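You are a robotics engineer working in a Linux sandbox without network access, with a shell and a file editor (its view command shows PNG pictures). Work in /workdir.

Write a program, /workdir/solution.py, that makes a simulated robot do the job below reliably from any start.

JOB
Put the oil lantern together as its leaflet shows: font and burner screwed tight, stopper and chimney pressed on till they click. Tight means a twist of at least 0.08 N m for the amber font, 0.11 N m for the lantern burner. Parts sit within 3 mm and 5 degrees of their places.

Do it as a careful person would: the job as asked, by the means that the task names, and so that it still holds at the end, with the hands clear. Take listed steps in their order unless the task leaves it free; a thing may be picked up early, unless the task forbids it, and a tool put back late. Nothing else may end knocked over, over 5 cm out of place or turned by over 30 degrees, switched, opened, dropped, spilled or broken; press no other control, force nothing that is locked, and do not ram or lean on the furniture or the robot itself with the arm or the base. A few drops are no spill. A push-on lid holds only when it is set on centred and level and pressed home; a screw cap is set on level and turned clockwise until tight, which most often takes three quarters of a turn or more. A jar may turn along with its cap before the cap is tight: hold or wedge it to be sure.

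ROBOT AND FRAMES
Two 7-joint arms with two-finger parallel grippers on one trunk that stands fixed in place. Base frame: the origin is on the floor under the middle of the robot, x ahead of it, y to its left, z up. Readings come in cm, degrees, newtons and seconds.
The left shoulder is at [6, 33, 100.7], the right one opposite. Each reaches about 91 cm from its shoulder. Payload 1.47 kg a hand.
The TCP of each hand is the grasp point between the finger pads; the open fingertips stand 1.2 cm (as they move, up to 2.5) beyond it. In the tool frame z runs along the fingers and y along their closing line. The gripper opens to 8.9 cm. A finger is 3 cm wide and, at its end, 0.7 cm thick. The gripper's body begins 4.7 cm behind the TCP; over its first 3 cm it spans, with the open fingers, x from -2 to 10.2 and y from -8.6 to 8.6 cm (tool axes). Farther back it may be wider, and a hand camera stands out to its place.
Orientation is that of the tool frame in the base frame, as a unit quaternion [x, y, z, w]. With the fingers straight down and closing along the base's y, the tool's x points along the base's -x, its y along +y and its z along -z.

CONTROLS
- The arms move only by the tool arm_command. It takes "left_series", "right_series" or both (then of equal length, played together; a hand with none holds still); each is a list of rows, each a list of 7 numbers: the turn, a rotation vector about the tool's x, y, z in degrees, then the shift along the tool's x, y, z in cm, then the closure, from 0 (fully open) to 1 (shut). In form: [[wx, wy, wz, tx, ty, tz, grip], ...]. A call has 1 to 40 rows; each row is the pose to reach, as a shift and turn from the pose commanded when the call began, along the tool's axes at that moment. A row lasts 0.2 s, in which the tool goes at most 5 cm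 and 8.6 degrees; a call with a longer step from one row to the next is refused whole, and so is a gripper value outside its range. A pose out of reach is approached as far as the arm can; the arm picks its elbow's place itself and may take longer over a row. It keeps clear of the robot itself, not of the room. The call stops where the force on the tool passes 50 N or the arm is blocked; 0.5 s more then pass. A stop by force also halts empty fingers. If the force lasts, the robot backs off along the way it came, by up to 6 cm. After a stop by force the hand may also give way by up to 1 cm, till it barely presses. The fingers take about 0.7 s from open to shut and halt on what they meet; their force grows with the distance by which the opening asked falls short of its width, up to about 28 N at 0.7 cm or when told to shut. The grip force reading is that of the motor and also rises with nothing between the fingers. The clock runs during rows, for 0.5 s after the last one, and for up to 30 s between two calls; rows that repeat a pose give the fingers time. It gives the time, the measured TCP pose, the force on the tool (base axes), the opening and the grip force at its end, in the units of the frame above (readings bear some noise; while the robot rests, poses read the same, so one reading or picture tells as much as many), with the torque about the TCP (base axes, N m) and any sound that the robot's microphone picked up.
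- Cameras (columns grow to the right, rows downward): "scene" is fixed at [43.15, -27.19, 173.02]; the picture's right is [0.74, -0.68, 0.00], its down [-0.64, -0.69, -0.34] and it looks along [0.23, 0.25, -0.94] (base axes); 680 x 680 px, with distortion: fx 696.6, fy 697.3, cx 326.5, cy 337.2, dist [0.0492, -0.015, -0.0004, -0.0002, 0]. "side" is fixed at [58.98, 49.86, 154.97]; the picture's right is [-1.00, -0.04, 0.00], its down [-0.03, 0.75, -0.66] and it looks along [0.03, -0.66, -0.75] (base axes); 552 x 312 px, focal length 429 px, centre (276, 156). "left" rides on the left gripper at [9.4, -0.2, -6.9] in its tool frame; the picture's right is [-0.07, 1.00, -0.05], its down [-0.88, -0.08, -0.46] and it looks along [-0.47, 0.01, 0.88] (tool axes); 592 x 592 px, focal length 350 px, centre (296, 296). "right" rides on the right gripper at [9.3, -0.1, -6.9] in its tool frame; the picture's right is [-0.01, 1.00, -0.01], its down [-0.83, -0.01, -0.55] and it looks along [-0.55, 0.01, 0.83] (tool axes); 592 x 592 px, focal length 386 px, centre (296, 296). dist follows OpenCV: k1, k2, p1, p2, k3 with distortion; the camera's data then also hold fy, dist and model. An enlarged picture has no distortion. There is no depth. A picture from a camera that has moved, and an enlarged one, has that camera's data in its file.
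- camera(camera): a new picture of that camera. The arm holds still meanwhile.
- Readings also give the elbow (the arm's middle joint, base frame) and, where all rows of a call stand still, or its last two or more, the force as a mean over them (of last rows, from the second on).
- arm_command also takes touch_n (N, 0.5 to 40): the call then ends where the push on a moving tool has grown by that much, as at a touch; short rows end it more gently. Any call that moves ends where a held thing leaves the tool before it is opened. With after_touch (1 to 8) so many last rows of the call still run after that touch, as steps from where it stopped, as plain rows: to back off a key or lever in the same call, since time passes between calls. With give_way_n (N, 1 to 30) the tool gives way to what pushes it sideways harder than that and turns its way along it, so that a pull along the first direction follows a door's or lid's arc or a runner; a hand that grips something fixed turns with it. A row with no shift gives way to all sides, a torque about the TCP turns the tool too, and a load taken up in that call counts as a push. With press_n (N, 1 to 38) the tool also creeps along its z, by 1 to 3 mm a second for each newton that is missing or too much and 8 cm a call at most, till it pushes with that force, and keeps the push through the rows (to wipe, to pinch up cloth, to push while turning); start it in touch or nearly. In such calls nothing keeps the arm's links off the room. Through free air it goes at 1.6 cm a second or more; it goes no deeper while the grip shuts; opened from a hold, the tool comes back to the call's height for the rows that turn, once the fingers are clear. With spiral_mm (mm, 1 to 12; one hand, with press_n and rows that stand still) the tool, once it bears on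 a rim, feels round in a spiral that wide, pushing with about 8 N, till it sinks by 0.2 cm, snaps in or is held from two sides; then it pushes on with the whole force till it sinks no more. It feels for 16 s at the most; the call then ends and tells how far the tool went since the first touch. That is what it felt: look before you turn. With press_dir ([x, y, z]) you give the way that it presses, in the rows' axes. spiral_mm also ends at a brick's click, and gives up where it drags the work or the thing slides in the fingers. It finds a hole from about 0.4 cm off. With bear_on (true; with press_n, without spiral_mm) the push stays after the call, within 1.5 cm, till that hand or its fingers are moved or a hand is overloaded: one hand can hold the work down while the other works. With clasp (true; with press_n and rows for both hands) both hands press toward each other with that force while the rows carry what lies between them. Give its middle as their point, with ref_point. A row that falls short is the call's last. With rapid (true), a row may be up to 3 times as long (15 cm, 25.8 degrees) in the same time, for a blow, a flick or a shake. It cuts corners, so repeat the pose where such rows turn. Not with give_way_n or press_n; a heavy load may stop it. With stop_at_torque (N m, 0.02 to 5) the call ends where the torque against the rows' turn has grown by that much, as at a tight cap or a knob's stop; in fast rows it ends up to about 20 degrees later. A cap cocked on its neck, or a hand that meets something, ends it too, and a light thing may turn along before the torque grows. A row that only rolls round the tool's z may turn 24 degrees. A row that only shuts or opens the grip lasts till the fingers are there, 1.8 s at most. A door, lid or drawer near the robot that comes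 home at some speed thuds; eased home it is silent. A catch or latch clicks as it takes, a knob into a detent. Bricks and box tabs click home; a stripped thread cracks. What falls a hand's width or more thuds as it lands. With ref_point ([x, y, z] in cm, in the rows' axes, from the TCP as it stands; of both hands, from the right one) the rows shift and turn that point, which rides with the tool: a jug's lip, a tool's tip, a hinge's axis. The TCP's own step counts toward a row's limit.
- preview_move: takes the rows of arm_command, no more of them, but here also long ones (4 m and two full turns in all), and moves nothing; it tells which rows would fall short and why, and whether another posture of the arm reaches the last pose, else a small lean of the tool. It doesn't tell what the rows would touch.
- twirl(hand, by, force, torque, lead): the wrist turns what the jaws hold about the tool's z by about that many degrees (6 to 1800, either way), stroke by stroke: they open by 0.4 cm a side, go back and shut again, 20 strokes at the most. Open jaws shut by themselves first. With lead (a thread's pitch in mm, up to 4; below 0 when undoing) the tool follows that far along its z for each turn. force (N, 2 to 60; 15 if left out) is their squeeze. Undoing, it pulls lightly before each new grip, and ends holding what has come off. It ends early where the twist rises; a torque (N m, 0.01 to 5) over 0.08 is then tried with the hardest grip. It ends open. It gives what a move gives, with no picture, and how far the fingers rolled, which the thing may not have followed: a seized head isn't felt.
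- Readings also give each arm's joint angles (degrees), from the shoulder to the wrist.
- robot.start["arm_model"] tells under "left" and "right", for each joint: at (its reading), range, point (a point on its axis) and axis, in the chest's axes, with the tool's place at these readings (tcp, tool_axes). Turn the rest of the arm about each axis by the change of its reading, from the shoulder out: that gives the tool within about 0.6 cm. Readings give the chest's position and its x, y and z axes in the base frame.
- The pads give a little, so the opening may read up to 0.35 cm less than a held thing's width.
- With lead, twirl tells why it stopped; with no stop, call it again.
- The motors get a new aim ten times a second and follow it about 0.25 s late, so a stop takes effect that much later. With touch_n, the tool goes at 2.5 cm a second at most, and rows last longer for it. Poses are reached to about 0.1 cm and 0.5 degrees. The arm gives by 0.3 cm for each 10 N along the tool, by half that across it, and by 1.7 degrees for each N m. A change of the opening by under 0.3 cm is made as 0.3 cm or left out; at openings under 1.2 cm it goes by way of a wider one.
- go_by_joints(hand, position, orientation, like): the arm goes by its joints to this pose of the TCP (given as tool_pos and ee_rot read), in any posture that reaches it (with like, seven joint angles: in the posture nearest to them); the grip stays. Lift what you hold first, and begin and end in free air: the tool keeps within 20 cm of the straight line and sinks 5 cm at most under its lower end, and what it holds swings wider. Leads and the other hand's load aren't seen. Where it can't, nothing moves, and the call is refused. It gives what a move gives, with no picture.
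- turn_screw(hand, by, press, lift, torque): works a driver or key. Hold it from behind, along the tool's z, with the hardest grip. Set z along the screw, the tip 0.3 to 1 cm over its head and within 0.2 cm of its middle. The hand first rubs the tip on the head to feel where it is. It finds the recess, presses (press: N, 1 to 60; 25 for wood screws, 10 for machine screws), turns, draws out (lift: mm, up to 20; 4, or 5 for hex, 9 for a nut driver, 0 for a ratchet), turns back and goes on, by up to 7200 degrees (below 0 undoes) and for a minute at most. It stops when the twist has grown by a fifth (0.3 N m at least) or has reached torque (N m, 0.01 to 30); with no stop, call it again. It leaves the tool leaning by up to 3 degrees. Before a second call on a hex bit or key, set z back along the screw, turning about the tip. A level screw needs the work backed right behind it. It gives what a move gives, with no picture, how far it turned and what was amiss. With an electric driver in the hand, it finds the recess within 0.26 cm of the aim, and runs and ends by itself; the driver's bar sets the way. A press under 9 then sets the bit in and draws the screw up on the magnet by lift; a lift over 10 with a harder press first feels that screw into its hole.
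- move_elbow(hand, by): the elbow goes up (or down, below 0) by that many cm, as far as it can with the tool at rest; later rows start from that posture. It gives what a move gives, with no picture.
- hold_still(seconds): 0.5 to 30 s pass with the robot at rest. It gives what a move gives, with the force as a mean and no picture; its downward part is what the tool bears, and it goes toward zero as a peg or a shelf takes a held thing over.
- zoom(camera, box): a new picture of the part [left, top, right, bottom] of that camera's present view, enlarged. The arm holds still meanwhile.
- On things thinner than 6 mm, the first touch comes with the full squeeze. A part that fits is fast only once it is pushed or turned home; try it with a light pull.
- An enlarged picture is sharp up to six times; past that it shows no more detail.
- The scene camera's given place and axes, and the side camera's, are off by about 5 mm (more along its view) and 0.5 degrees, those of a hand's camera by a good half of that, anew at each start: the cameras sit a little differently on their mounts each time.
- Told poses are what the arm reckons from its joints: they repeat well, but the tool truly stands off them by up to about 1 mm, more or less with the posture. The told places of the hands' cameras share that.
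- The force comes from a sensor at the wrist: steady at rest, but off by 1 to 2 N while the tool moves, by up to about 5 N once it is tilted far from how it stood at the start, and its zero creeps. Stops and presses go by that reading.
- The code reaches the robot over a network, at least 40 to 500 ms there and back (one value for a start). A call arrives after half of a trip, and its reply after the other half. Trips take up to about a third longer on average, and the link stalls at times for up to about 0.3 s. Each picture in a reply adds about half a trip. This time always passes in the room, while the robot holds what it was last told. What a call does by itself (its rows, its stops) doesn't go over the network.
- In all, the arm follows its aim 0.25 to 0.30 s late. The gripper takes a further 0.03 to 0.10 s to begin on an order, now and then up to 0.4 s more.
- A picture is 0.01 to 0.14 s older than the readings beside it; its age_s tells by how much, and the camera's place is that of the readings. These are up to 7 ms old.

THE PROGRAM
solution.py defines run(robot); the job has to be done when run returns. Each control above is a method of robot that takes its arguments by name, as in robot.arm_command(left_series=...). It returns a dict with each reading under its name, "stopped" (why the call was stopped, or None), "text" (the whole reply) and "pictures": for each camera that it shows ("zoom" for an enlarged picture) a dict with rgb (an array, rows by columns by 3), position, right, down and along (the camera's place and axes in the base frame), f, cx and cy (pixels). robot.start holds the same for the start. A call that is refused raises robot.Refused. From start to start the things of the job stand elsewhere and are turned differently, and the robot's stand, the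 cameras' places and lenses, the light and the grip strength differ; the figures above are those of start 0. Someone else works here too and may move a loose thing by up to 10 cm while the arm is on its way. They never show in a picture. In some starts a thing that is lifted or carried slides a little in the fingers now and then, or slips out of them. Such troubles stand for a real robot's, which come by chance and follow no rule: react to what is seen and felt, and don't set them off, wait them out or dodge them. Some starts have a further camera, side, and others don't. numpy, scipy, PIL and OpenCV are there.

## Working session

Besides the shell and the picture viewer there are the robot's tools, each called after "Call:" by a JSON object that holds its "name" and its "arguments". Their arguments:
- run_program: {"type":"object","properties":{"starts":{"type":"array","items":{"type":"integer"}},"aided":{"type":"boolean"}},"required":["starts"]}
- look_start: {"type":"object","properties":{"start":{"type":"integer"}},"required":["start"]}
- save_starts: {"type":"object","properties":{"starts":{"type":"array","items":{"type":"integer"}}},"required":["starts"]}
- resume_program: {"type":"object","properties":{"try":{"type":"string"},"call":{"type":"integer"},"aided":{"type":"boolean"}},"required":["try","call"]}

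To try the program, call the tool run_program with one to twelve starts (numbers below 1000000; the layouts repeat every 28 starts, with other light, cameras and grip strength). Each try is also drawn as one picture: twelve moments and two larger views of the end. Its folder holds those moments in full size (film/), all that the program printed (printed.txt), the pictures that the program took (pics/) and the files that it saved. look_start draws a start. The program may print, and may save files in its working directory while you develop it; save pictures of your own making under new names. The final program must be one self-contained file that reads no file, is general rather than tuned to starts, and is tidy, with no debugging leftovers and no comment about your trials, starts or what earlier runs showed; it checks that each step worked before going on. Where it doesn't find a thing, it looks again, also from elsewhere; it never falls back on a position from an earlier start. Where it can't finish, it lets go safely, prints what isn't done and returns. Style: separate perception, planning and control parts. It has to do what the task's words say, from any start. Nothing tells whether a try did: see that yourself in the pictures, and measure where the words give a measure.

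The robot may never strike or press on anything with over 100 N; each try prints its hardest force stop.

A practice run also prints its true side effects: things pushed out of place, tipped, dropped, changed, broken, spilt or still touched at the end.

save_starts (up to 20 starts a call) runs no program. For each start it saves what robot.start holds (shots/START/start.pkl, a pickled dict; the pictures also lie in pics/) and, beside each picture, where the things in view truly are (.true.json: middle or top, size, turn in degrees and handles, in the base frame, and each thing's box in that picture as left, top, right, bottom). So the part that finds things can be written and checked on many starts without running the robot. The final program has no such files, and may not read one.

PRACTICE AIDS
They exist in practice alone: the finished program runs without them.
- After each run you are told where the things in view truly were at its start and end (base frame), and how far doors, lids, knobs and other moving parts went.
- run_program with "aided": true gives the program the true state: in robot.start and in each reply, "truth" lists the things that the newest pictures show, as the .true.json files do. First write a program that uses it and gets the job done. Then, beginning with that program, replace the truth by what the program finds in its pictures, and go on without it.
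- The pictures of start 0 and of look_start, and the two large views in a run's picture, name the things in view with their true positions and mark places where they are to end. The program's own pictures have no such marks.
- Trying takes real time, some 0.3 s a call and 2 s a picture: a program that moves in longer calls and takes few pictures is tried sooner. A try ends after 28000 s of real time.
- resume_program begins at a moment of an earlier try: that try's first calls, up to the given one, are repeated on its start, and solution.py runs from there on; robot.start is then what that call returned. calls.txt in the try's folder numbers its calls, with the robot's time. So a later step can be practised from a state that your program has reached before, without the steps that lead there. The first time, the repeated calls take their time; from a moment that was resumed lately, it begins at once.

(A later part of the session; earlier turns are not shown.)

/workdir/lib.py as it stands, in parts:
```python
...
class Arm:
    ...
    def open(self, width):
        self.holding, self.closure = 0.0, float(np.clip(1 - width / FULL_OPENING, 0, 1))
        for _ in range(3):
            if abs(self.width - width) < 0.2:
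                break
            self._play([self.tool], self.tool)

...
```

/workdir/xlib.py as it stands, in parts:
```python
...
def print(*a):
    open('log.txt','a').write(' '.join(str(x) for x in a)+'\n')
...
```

Call:
{"name": "run_program", "arguments": {"starts": [1,2,3,4,5,6,7,8,9,11], "aided": true}}

```text
start 1: the program ran to its end; ended at 971 s after 360 calls; force stops 0; side effects: none; picture: runs/021_start1/film.png
truly, at the start (base frame, cm): lantern foot middle [70.5, -16.9, 75.6], turned -107.0 degrees; shade ring middle [52.3, -17.2, 75.2], turned -75.0 degrees; round wick middle [53.5, -1.0, 75.5], turned -70.0 degrees; flame spreader middle [55.0, -4.3, 74.9], turned 8.0 degrees; opal shade middle [69.1, -31.0, 77.5], turned -107.0 degrees; amber font middle [75.5, 5.9, 76.9], turned -179.0 degrees; filler stopper middle [57.0, 10.4, 74.5], turned -157.0 degrees; lantern burner middle [55.9, 5.1, 76.4], turned -98.0 degrees; glass chimney middle [58.7, -33.2, 79.9], turned -159.0 degrees; burner holder middle [56.0, 3.0, 73.8], turned -98.0 degrees; red peg light middle [57.3, 16.8, 75.3], turned 175.0 degrees; yellow peg light middle [57.6, 20.1, 75.3], turned 175.0 degrees; blue peg light middle [60.9, 16.5, 75.3], turned 175.0 degrees; red peg light middle [61.2, 19.7, 75.3], turned 175.0 degrees; red peg light middle [57.9, 23.3, 75.3], turned 175.0 degrees; yellow peg light middle [61.5, 23.0, 75.3], turned 175.0 degrees
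truly, at the end (base frame, cm): lantern foot middle [64.6, -16.2, 75.6], turned 99.0 degrees; shade ring middle [64.6, -16.2, 86.1], turned -18.0 degrees; round wick middle [64.6, -16.2, 87.7], turned -127.0 degrees; flame spreader middle [64.7, -16.2, 89.2], turned -9.0 degrees; opal shade middle [64.6, -16.2, 91.4], turned -94.0 degrees; amber font middle [64.6, -16.2, 80.8], turned 43.0 degrees; filler stopper middle [66.9, -14.1, 83.4], turned -144.0 degrees; lantern burner middle [64.5, -16.6, 86.3], turned -23.0 degrees; glass chimney middle [64.6, -16.2, 93.2], turned -146.0 degrees

start 2: the program ran to its end; ended at 694 s after 332 calls; force stops 0; side effects: none; picture: runs/021_start2/film.png
truly, at the start (base frame, cm): lantern foot middle [71.2, -3.3, 75.8], turned -110.0 degrees; shade ring middle [53.4, 8.9, 75.4], turned -137.0 degrees; round wick middle [68.5, 20.3, 75.7], turned -68.0 degrees; flame spreader middle [66.4, 18.3, 75.1], turned 42.0 degrees; opal shade middle [47.9, -15.6, 77.7], turned -141.0 degrees; amber font middle [83.6, 15.8, 77.1], turned 114.0 degrees; filler stopper middle [76.7, 29.0, 74.7], turned -146.0 degrees; lantern burner middle [72.7, 25.4, 76.6], turned -136.0 degrees; glass chimney middle [45.4, 2.0, 80.1], turned 119.0 degrees; lantern leaflet middle [81.2, -20.8, 87.0], turned -137.0 degrees
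truly, at the end (base frame, cm): lantern foot middle [60.0, 4.2, 75.8], turned -180.0 degrees; shade ring middle [60.0, 4.1, 86.3], turned 147.0 degrees; round wick middle [60.0, 4.1, 87.9], turned -117.0 degrees; flame spreader middle [60.0, 4.1, 89.4], turned 22.0 degrees; opal shade middle [60.0, 4.1, 91.7], turned -121.0 degrees; amber font middle [60.0, 4.2, 81.1], turned -92.0 degrees; filler stopper middle [59.9, 1.0, 83.7], turned 123.0 degrees; lantern burner middle [60.1, 3.8, 86.6], turned 10.0 degrees; glass chimney middle [60.0, 4.2, 93.5], turned 130.0 degrees

start 3: the program ran to its end; ended at 774 s after 333 calls; force stops 0; side effects: none; picture: runs/021_start3/film.png
truly, at the start (base frame, cm): lantern foot middle [70.1, -11.6, 76.0], turned -71.0 degrees; shade ring middle [54.6, -12.3, 75.5], turned -109.0 degrees; round wick middle [58.7, 6.6, 75.9], turned 134.0 degrees; flame spreader middle [57.7, 2.2, 75.3], turned -1.0 degrees; opal shade middle [77.2, -31.3, 77.8], turned -98.0 degrees; amber font middle [74.2, 7.1, 77.2], turned 140.0 degrees; filler stopper middle [59.1, 16.2, 75.0], turned 16.0 degrees; lantern burner middle [58.2, 11.1, 76.7], turned -96.0 degrees; glass chimney middle [57.7, -26.5, 80.0], turned -177.0 degrees; burner holder middle [58.4, 9.2, 74.2], turned -96.0 degrees; blue peg light middle [56.6, 28.6, 75.9], turned 149.0 degrees; red peg light middle [53.2, 30.5, 75.9], turned 149.0 degrees; red peg light middle [58.4, 31.5, 75.9], turned 149.0 degrees; yellow peg light middle [55.0, 33.5, 75.9], turned 149.0 degrees; yellow peg light middle [60.1, 34.5, 75.9], turned 149.0 degrees; red peg light middle [56.8, 36.5, 75.9], turned 149.0 degrees
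truly, at the end (base frame, cm): lantern foot middle [63.8, -14.0, 76.0], turned -17.0 degrees; shade ring middle [63.8, -14.1, 85.9], turned -64.0 degrees; round wick middle [63.8, -14.0, 87.4], turned 125.0 degrees; flame spreader middle [63.8, -14.0, 88.8], turned -19.0 degrees; opal shade middle [63.8, -14.1, 90.9], turned -84.0 degrees; amber font middle [63.8, -14.0, 80.9], turned -5.0 degrees; filler stopper middle [66.8, -14.3, 83.4], turned -20.0 degrees; lantern burner middle [64.2, -14.1, 86.1], turned 85.0 degrees; glass chimney middle [63.8, -14.0, 92.6], turned -171.0 degrees; red peg light middle [53.2, 30.5, 75.9], turned 149.0 degrees; yellow peg light middle [55.0, 33.5, 75.9], turned 149.0 degrees; red peg light middle [56.8, 36.5, 75.9], turned 149.0 degrees; blue peg light middle [58.6, 39.5, 75.9], turned 149.0 degrees

start 4: the program ran to its end; ended at 128 s after 85 calls; force stops 0; side effects: oil font broken; picture: runs/021_start4/film.png
truly, at the start (base frame, cm): lantern foot middle [75.4, -13.8, 76.3], turned -112.0 degrees; shade ring middle [58.9, -14.1, 75.9], turned -114.0 degrees; round wick middle [58.2, 1.4, 76.2], turned 106.0 degrees; flame spreader middle [59.8, -3.1, 75.6], turned -118.0 degrees; opal shade middle [72.9, 10.5, 78.2], turned -103.0 degrees; amber font middle [68.4, -28.9, 77.6], turned -177.0 degrees; filler stopper middle [57.1, 11.2, 75.3], turned -5.0 degrees; lantern burner middle [57.7, 5.9, 77.1], turned -71.0 degrees; glass chimney middle [56.4, -28.7, 80.5], turned 161.0 degrees; red peg light middle [63.4, 25.0, 76.1], turned 176.0 degrees; burner holder middle [58.4, 4.1, 74.5], turned -79.0 degrees; yellow peg light middle [63.6, 28.3, 76.1], turned 176.0 degrees; blue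 peg light middle [67.1, 24.7, 76.1], turned 176.0 degrees; red peg light middle [63.8, 31.6, 76.1], turned 176.0 degrees; red peg light middle [67.3, 28.0, 76.1], turned 176.0 degrees; blue peg light middle [64.1, 34.9, 76.1], turned 176.0 degrees
truly, at the end (base frame, cm): lantern foot middle [70.4, -18.2, 76.3], turned -121.0 degrees; shade ring middle [58.9, -14.1, 75.9], turned -114.0 degrees; round wick middle [58.2, 1.4, 76.2], turned 106.0 degrees; flame spreader middle [59.8, -3.1, 75.6], turned -118.0 degrees; opal shade middle [72.9, 10.5, 78.2], turned -103.0 degrees; amber font middle [-905.7, -647.8, -5997.7], turned -113.0 degrees; filler stopper middle [57.1, 11.2, 75.3], turned -5.0 degrees; lantern burner middle [57.7, 5.9, 77.1], turned -71.0 degrees; glass chimney middle [56.4, -28.7, 80.5], turned 161.0 degrees
Not done: not found: font

start 5: the program ran to its end; ended at 768 s after 350 calls; force stops 0; side effects: none; picture: runs/021_start5/film.png
truly, at the start (base frame, cm): lantern foot middle [68.9, -18.7, 77.2], turned -86.0 degrees; shade ring middle [53.7, -16.2, 76.7], turned -99.0 degrees; round wick middle [53.1, 1.4, 77.1], turned -68.0 degrees; flame spreader middle [53.6, -3.0, 76.5], turned -178.0 degrees; opal shade middle [70.0, 3.1, 79.1], turned -133.0 degrees; amber font middle [65.5, -38.0, 78.5], turned 156.0 degrees; filler stopper middle [55.1, 11.9, 76.1], turned 123.0 degrees; lantern burner middle [54.2, 6.6, 78.0], turned -119.0 degrees; glass chimney middle [55.9, -26.2, 81.5], turned 166.0 degrees; burner holder middle [54.4, 4.5, 75.3], turned -96.0 degrees; red peg light middle [63.6, 28.8, 76.9], turned -143.0 degrees; blue peg light middle [61.6, 31.5, 76.9], turned -143.0 degrees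; yellow peg light middle [65.5, 26.2, 76.9], turned -143.0 degrees; yellow peg light middle [59.7, 34.1, 76.9], turned -143.0 degrees; red peg light middle [67.5, 23.5, 76.9], turned -143.0 degrees; peg holder middle [65.1, 29.9, 75.5], turned -53.0 degrees
truly, at the end (base frame, cm): lantern foot middle [64.8, -16.2, 77.2], turned -123.0 degrees; shade ring middle [64.8, -16.2, 87.7], turned -142.0 degrees; round wick middle [64.8, -16.2, 89.3], turned -95.0 degrees; flame spreader middle [64.8, -16.1, 90.8], turned 166.0 degrees; opal shade middle [64.8, -16.2, 93.1], turned -149.0 degrees; amber font middle [64.8, -16.2, 82.4], turned -21.0 degrees; filler stopper middle [67.7, -17.3, 85.0], turned 61.0 degrees; lantern burner middle [64.9, -16.6, 88.0], turned 16.0 degrees; glass chimney middle [64.8, -16.2, 94.9], turned 170.0 degrees; top star middle [60.1, 51.1, 78.1], turned -88.0 degrees

start 6: the program ran to its end; ended at 776 s after 339 calls; force stops 0; side effects: none; picture: runs/021_start6/film.png
truly, at the start (base frame, cm): lantern foot middle [73.1, -7.6, 76.0], turned -77.0 degrees; shade ring middle [58.9, -10.9, 75.6], turned -107.0 degrees; round wick middle [55.6, 4.2, 75.9], turned -143.0 degrees; flame spreader middle [55.8, -0.5, 75.4], turned 36.0 degrees; opal shade middle [72.3, -28.7, 77.9], turned -90.0 degrees; amber font middle [76.8, 10.6, 77.3], turned 144.0 degrees; filler stopper middle [56.5, 14.1, 75.0], turned 14.0 degrees; lantern burner middle [55.9, 8.8, 76.8], turned -93.0 degrees; glass chimney middle [61.2, -22.4, 80.3], turned 152.0 degrees; burner holder middle [56.2, 6.8, 74.2], turned -93.0 degrees; red peg light middle [59.2, 23.1, 76.0], turned 129.0 degrees; blue peg light middle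 [61.7, 19.9, 76.0], turned 129.0 degrees; yellow peg light middle [62.0, 25.4, 76.0], turned 129.0 degrees; red peg light middle [64.5, 22.2, 76.0], turned 129.0 degrees; red peg light middle [64.8, 27.7, 76.0], turned 129.0 degrees; yellow peg light middle [67.3, 24.5, 76.0], turned 129.0 degrees
truly, at the end (base frame, cm): lantern foot middle [62.7, -10.2, 76.0], turned -161.0 degrees; shade ring middle [62.7, -10.2, 86.3], turned -62.0 degrees; round wick middle [62.7, -10.2, 87.9], turned 173.0 degrees; flame spreader middle [62.7, -10.2, 89.4], turned 33.0 degrees; opal shade middle [62.6, -10.2, 91.6], turned -70.0 degrees; amber font middle [62.7, -10.2, 81.2], turned 103.0 degrees; filler stopper middle [62.0, -7.2, 83.7], turned 68.0 degrees; lantern burner middle [62.4, -10.5, 86.6], turned -42.0 degrees; glass chimney middle [62.7, -10.2, 93.3], turned 165.0 degrees

start 7: the program ran to its end; ended at 933 s after 358 calls; force stops 0; side effects: none; picture: runs/021_start7/film.png
truly, at the start (base frame, cm): lantern foot middle [73.9, -12.5, 76.8], turned -86.0 degrees; shade ring middle [56.2, -13.3, 76.4], turned -72.0 degrees; round wick middle [57.3, 4.9, 76.7], turned -74.0 degrees; flame spreader middle [57.1, 0.5, 76.1], turned -152.0 degrees; opal shade middle [67.3, -32.3, 78.7], turned -77.0 degrees; amber font middle [74.3, 5.0, 78.1], turned 128.0 degrees; filler stopper middle [58.6, 15.0, 75.8], turned -20.0 degrees; lantern burner middle [57.7, 9.7, 77.6], turned -96.0 degrees; glass chimney middle [51.6, -25.1, 81.0], turned -162.0 degrees; burner holder middle [57.9, 7.8, 75.0], turned -96.0 degrees; red peg light middle [62.1, 24.7, 76.8], turned -158.0 degrees; yellow peg light middle [60.7, 28.1, 76.8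], turned -158.0 degrees; blue peg light middle [65.8, 26.2, 76.8], turned -158.0 degrees; red peg light middle [59.4, 31.4, 76.8], turned -158.0 degrees; red peg light middle [64.5, 29.6, 76.8], turned -158.0 degrees; blue peg light middle [58.1, 34.8, 76.8], turned -158.0 degrees
truly, at the end (base frame, cm): lantern foot middle [64.5, -15.1, 76.8], turned -69.0 degrees; shade ring middle [64.5, -15.1, 87.0], turned -127.0 degrees; round wick middle [64.5, -15.1, 88.7], turned -97.0 degrees; flame spreader middle [64.6, -15.1, 90.1], turned -166.0 degrees; opal shade middle [64.6, -15.2, 92.3], turned -61.0 degrees; amber font middle [64.5, -15.1, 81.9], turned -67.0 degrees; filler stopper middle [65.7, -17.9, 84.5], turned -117.0 degrees; lantern burner middle [64.3, -15.4, 87.3], turned -41.0 degrees; glass chimney middle [64.5, -15.1, 94.0], turned -156.0 degrees; yellow peg light middle [56.7, 38.1, 76.8], turned -158.0 degrees; top star middle [57.1, 54.2, 77.8], turned -70.0 degrees; blue peg light middle [58.1, 34.8, 76.8], turned -158.0 degrees

start 8: the program ran to its end; ended at 407 s after 182 calls; force stops 0; side effects: oil ring is still touched; picture: runs/021_start8/film.png
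truly, at the start (base frame, cm): lantern foot middle [75.8, -12.3, 76.7], turned -112.0 degrees; shade ring middle [57.0, -12.3, 76.2], turned -88.0 degrees; round wick middle [55.3, 3.6, 76.6], turned 61.0 degrees; flame spreader middle [56.5, 0.0, 76.0], turned 107.0 degrees; opal shade middle [70.9, 4.2, 78.5], turned -122.0 degrees; amber font middle [74.3, -32.9, 77.9], turned 150.0 degrees; filler stopper middle [56.6, 14.2, 75.6], turned 122.0 degrees; lantern burner middle [56.2, 9.0, 77.4], turned -91.0 degrees; glass chimney middle [53.7, -23.2, 80.8], turned 170.0 degrees; burner holder middle [56.6, 7.1, 74.9], turned -91.0 degrees; yellow peg light middle [60.6, 32.8, 76.4], turned -129.0 degrees; blue peg light middle [63.1, 30.8, 76.4], turned -129.0 degrees; red peg light middle [65.5, 28.8, 76.4], turned -129.0 degrees; red peg light middle [62.8, 35.6, 76.4], turned -129.0 degrees; yellow peg light middle [68.0, 26.8, 76.4], turned -129.0 degrees; blue peg light middle [65.3, 33.6, 76.4], turned -129.0 degrees
truly, at the end (base frame, cm): lantern foot middle [69.4, -14.2, 76.7], turned -115.0 degrees; shade ring middle [69.1, -14.2, 87.9], turned -91.0 degrees; round wick middle [55.3, 3.6, 76.6], turned 61.0 degrees; flame spreader middle [56.5, 0.0, 76.0], turned 107.0 degrees; opal shade middle [70.9, 4.2, 78.5], turned -122.0 degrees; amber font middle [69.4, -14.2, 81.7], turned -31.0 degrees; filler stopper middle [71.9, -15.7, 84.2], turned 61.0 degrees; lantern burner middle [56.2, 9.0, 77.4], turned -91.0 degrees; glass chimney middle [53.7, -23.2, 80.8], turned 170.0 degrees; burner holder middle [56.6, 7.1, 74.9], turned -91.0 degrees; lantern leaflet middle [100.7, -8.2, 87.3], turned -110.0 degrees; red peg light middle [70.5, 24.8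, 76.4], turned -129.0 degrees; yellow peg light middle [68.0, 26.8, 76.4], turned -129.0 degrees; blue peg light middle [72.7, 27.6, 76.4], turned -129.0 degrees; red peg light middle [65.5, 28.8, 76.4], turned -129.0 degrees; red peg light middle [70.2, 29.6, 76.4], turned -129.0 degrees
Not done: the ring can't be made out in the hand

start 9: the program ran to its end; ended at 830 s after 348 calls; force stops 0; side effects: none; picture: runs/021_start9/film.png
truly, at the start (base frame, cm): lantern foot middle [74.6, -14.9, 76.2], turned -114.0 degrees; shade ring middle [57.8, -11.8, 75.8], turned -94.0 degrees; round wick middle [59.5, 5.5, 76.1], turned -168.0 degrees; flame spreader middle [58.3, 1.8, 75.6], turned -16.0 degrees; opal shade middle [74.2, -30.2, 78.2], turned -97.0 degrees; amber font middle [75.6, 7.9, 77.5], turned -175.0 degrees; filler stopper middle [59.8, 16.5, 75.2], turned -92.0 degrees; lantern burner middle [58.8, 11.2, 77.0], turned -96.0 degrees; glass chimney middle [59.5, -30.3, 80.6], turned 174.0 degrees; burner holder middle [59.0, 9.1, 74.4], turned -96.0 degrees; red peg light middle [56.1, 28.1, 75.9], turned 180.0 degrees; blue peg light middle [59.7, 28.0, 75.9], turned 180.0 degrees; yellow peg light middle [56.1, 31.3, 75.9], turned 180.0 degrees; red peg light middle [59.7, 31.2, 75.9], turned 180.0 degrees; red peg light middle [56.1, 34.5, 75.9], turned 180.0 degrees; yellow peg light middle [59.7, 34.4, 75.9], turned 180.0 degrees
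truly, at the end (base frame, cm): lantern foot middle [65.0, -16.8, 76.2], turned -127.0 degrees; shade ring middle [65.0, -16.8, 86.7], turned -115.0 degrees; round wick middle [65.0, -16.8, 88.3], turned 165.0 degrees; flame spreader middle [65.0, -16.8, 89.8], turned -53.0 degrees; opal shade middle [65.0, -16.8, 92.1], turned -80.0 degrees; amber font middle [65.0, -16.8, 81.5], turned 21.0 degrees; filler stopper middle [67.9, -15.7, 84.1], turned -120.0 degrees; lantern burner middle [65.4, -16.7, 87.0], turned 95.0 degrees; glass chimney middle [65.0, -16.8, 93.9], turned -173.0 degrees; yellow peg light middle [56.2, 40.9, 75.9], turned 180.0 degrees; blue peg light middle [56.1, 37.7, 75.9], turned 180.0 degrees; red peg light middle [56.1, 34.5, 75.9], turned 180.0 degrees; yellow peg light middle [56.1, 31.3, 75.9], turned 180.0 degrees

start 11: the program ran to its end; ended at 935 s after 369 calls; force stops 0; side effects: none; picture: runs/021_start11/film.png
truly, at the start (base frame, cm): lantern foot middle [74.8, -6.3, 76.2], turned -73.0 degrees; shade ring middle [61.4, -8.3, 75.8], turned -78.0 degrees; round wick middle [56.7, 5.1, 76.2], turned 146.0 degrees; flame spreader middle [58.2, 1.5, 75.6], turned -97.0 degrees; opal shade middle [73.5, -23.2, 78.2], turned -68.0 degrees; amber font middle [71.0, 10.1, 77.5], turned 167.0 degrees; filler stopper middle [56.4, 16.0, 75.2], turned 37.0 degrees; lantern burner middle [56.7, 10.6, 77.0], turned -68.0 degrees; glass chimney middle [54.0, -18.1, 80.5], turned -164.0 degrees; burner holder middle [57.3, 8.7, 74.4], turned -83.0 degrees; red peg light middle [55.1, 33.2, 76.2], turned 146.0 degrees; blue peg light middle [58.5, 31.0, 76.2], turned 146.0 degrees; yellow peg light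 middle [57.1, 36.2, 76.2], turned 146.0 degrees; lantern leaflet middle [95.9, -14.1, 86.4], turned -72.0 degrees; red peg light middle [60.5, 33.9, 76.2], turned 146.0 degrees
truly, at the end (base frame, cm): lantern foot middle [63.0, -10.3, 76.2], turned -171.0 degrees; shade ring middle [63.0, -10.3, 86.5], turned -114.0 degrees; round wick middle [63.0, -10.3, 88.1], turned 92.0 degrees; flame spreader middle [63.0, -10.3, 89.6], turned -104.0 degrees; opal shade middle [63.0, -10.3, 91.8], turned -61.0 degrees; amber font middle [63.0, -10.3, 81.4], turned 52.0 degrees; filler stopper middle [64.9, -7.9, 83.9], turned 40.0 degrees; lantern burner middle [62.7, -10.0, 86.8], turned -135.0 degrees; glass chimney middle [63.0, -10.3, 93.6], turned -165.0 degrees; red peg light middle [55.1, 33.2, 76.2], turned 146.0 degrees; yellow peg light middle [57.1, 36.2, 76.2], turned 146.0 degrees; red peg light middle [59.1, 39.2, 76.2], turned 146.0 degrees
```

```bash
cd /workdir && ./sl '!!|END|thud|crack|INSERT.*False'
```

```text
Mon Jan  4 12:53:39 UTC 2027
== 021_start1
!! take Lost the font is not where it was
END done ['font', 'stopper', 'ring', 'burner', 'wick', 'spreader', 'chimney', 'shade'] cpu 22.79
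== 021_start11
END done ['font', 'stopper', 'ring', 'burner', 'wick', 'spreader', 'chimney', 'shade'] cpu 19.83
== 021_start2
END done ['font', 'stopper', 'ring', 'burner', 'wick', 'spreader', 'chimney', 'shade'] cpu 19.86
== 021_start3
END done ['font', 'stopper', 'ring', 'burner', 'wick', 'spreader', 'chimney', 'shade'] cpu 20.02
== 021_start4
!! insert Slipped a part slipped out of the fingers
!! survey Lost not found: font
END done [] cpu 16.87
== 021_start5
!! take Lost the ring is not where it was
END done ['font', 'stopper', 'ring', 'burner', 'wick', 'spreader', 'chimney', 'shade'] cpu 21.29
== 021_start6
END done ['font', 'stopper', 'ring', 'burner', 'wick', 'spreader', 'chimney', 'shade'] cpu 19.70
== 021_start7
END done ['font', 'stopper', 'ring', 'burner', 'wick', 'spreader', 'chimney', 'shade'] cpu 20.27
== 021_start8
!! held Trouble the ring can't be made out in the hand
END done ['font', 'stopper'] cpu 15.52
== 021_start9
END done ['font', 'stopper', 'ring', 'burner', 'wick', 'spreader', 'chimney', 'shade'] cpu 20.24
```

```bash
cd /workdir && cp lib.py lib_021.py && awk '/> set_on font/,/> survey/' runs/021_start4/log.txt | cut -c1-220; echo; awk '/> set_on ring/,/END/' runs/021_start8/log.txt | cut -c1-200; python3 - <<'EOF'
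import glob,re
for f in sorted(glob.glob('runs/021*/log.txt')):
    o=[]
    for l in open(f):
        if 'HELD' in l:
            v=[float(x) for x in re.findall(r'-?\d+\.\d*',l)]
            if max(map(abs,v[:3]))>.15 or max(map(abs,v[3:]))>1.5: o.append(l.strip()[5:])
    print(f[5:-8],o)
EOF
```

```text
> set_on font
> take font
    #55 96.30 take/open 1 [ 70.34 -18.25  82.06] F [-0.1 -0.2 -0. ] M 0.01 w 4.80 j7 -5 
  plan font cost 4.99 tilt 0 roll 0 77 slack 9.61 5.53 sweep 160
    #56 98.90 hover/travel 10 [ 68.43 -28.89  84.88] F [-0.  -0.  -0.1] M 0.01 w 4.80 j7 -1 
  fit[22] locate font share 0.92 [ 68.35 -28.89  73.96] d [-0.04  0.01 -0.01] lean 0.00
  fit[23] find_filler filler share 0.79 [ 65.19 -29.05  78.7 ] d [-0.1  -0.16 -0.04] lean 0.00
  plan font cost 5.01 tilt 0 roll 0 77 slack 9.65 5.53 sweep 160
> reach_down [ 68.35 -28.89  81.94]
    #58 100.50 reach_down/travel 3 [ 68.34 -28.91  83.88] F [ 0.  -0.1 -0.1] M 0.00 w 4.80 j7 -1 
    #59 102.40 reach_down/lower 7 [ 68.37 -28.91  81.94] F [ 0.  -0.1 -0.1] M 0.01 w 4.80 j7 -1 
    #60 103.80 take/shut 3 [ 68.37 -28.94  81.95] F [-0.1 -0.2  0.1] M 0.01 w 3.36 j7 -1 
      TRUE amber font [68.4, -28.9, 79.6] tilt 0 z [76.0, 83.2]
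    #61 106.40 set_on/shift 10 [ 68.34 -28.9   83.97] F [-0.1 -0.1 -2.1] M 0.00 w 3.36 j7 -1 
      TRUE amber font [70.6, -22.2, 83.7] tilt 0 z [80.1, 87.3]
    #62 110.80 set_on/travel 19 [ 70.57 -22.24  88.05] F [-0.1 -0.1 -2.1] M 0.00 w 3.36 j7 74 
  fit[24] held font share 0.92 [ 70.5  -22.18  80.08] d [-0.02  0.04  0.01] lean 0.47
  HELD font [ 0.04 -0.02 -0.01] [0.01 0.19 0.  ]
  fit[25] locate foot share 0.74 [ 70.33 -18.24  73.95] d [-0.12  0.03 -0.01] lean 0.00
> insert font [ 70.38 -18.23  85.78]
      TRUE amber font [78.8, -49.1, 78.1] tilt 96 z [72.2, 84.1]
    #65 112.60 insert/travel 9 [ 70.38 -19.55  88.08] F [ 0.1 -0.1  0.2] M 0.01 w 0.00 j7 71 stopped in row 4 (right hand): the held thing left the tool; the commanded pose is now the measured one
!! insert Slipped a part slipped out of the fingers
> recover
      TRUE amber font [-905.7, -647.8, -5997.7] tilt 49 z [-6004.1, -5991.2]
    #66 113.80 let_go/open 1 [ 70.41 -19.53  88.07] F [ 0.  -0.   0.1] M 0.00 w 4.92 j7 71 heard: crash
    #67 114.90 let_go/shift 3 [ 70.41 -19.53  88.07] F [-0.   0.   0.1] M 0.00 w 4.92 j7 71 
    #68 117.60 recover/shift 10 [ 70.4  -19.53  93.94] F [-0.2 -0.   0. ] M 0.00 w 4.92 j7 72 
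> survey

> set_on ring
> take ring
  plan ring cost 1.96 tilt 0 roll 13 18 slack 18.71 6.67 sweep 0
    #175 394.90 hover/travel 13 [53.84 -8.54 81.99] F [ 0.1 -0.  -0.3] M 0.01 w 2.48 j7 8 
  fit[37] locate ring share 0.88 [ 57.01 -12.37  74.33] d [-0.   -0.03 -0.02] lean 0.00
  plan ring cost 2.02 tilt 0 roll 15 18 slack 18.81 6.67 sweep 0
> reach_down [53.71 -8.7  78.99]
    #177 396.60 reach_down/travel 3 [53.68 -8.72 80.99] F [-0.2  0.  -0.2] M 0.01 w 2.48 j7 10 
    #178 398.80 reach_down/lower 7 [53.69 -8.69 78.96] F [ 0.  -0.1 -0. ] M 0.01 w 2.48 j7 9 
    #179 400.30 take/shut 3 [53.69 -8.69 78.98] F [0.1 0.  0.2] M 0.03 w 1.08 j7 9 
      TRUE shade ring [56.9, -12.4, 77.9] tilt 4 z [75.5, 80.4]
    #180 403.10 set_on/shift 10 [53.68 -8.71 81.  ] F [-0.2  0.2 -1. ] M 0.00 w 1.08 j7 10 
      TRUE shade ring [69.1, -14.2, 87.9] tilt 7 z [85.1, 90.8]
    #181 407.10 set_on/travel 16 [ 66.13 -10.43  91.22] F [-0.1  0.2 -0.8] M 0.00 w 1.08 j7 15 
  fit[38] held ring share 0.27 [ 69.36 -14.26  86.61] d [0.07 0.01 0.  ] lean 1.01
  fit[39] held ring share 0.25 [ 68.84 -14.49  85.42] d [-0.45 -0.22 -0.59] lean 0.62
!! held Trouble the ring can't be made out in the hand
END done ['font', 'stopper'] cpu 15.52
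021_start1 ['ring [-0.18  0.1  -0.07] [ 0.21  0.21 -0.  ]']
021_start11 ['spreader [-0.01 -0.04  0.01] [ 2.17  0.23 -0.  ]']
021_start2 ['ring [-0.17  0.05  0.02] [0.24 0.1  0.  ]']
021_start3 ['spreader [-0.04  0.04  0.17] [ 0.6  -0.59  0.01]']
021_start4 []
021_start5 ['ring [-0.17  0.03  0.05] [ 0.32  0.13 -0.  ]']
021_start6 []
021_start7 []
021_start8 []
021_start9 ['burner [ 0.   -0.05  0.36] [ 0.16  0.29 -0.  ]']
```

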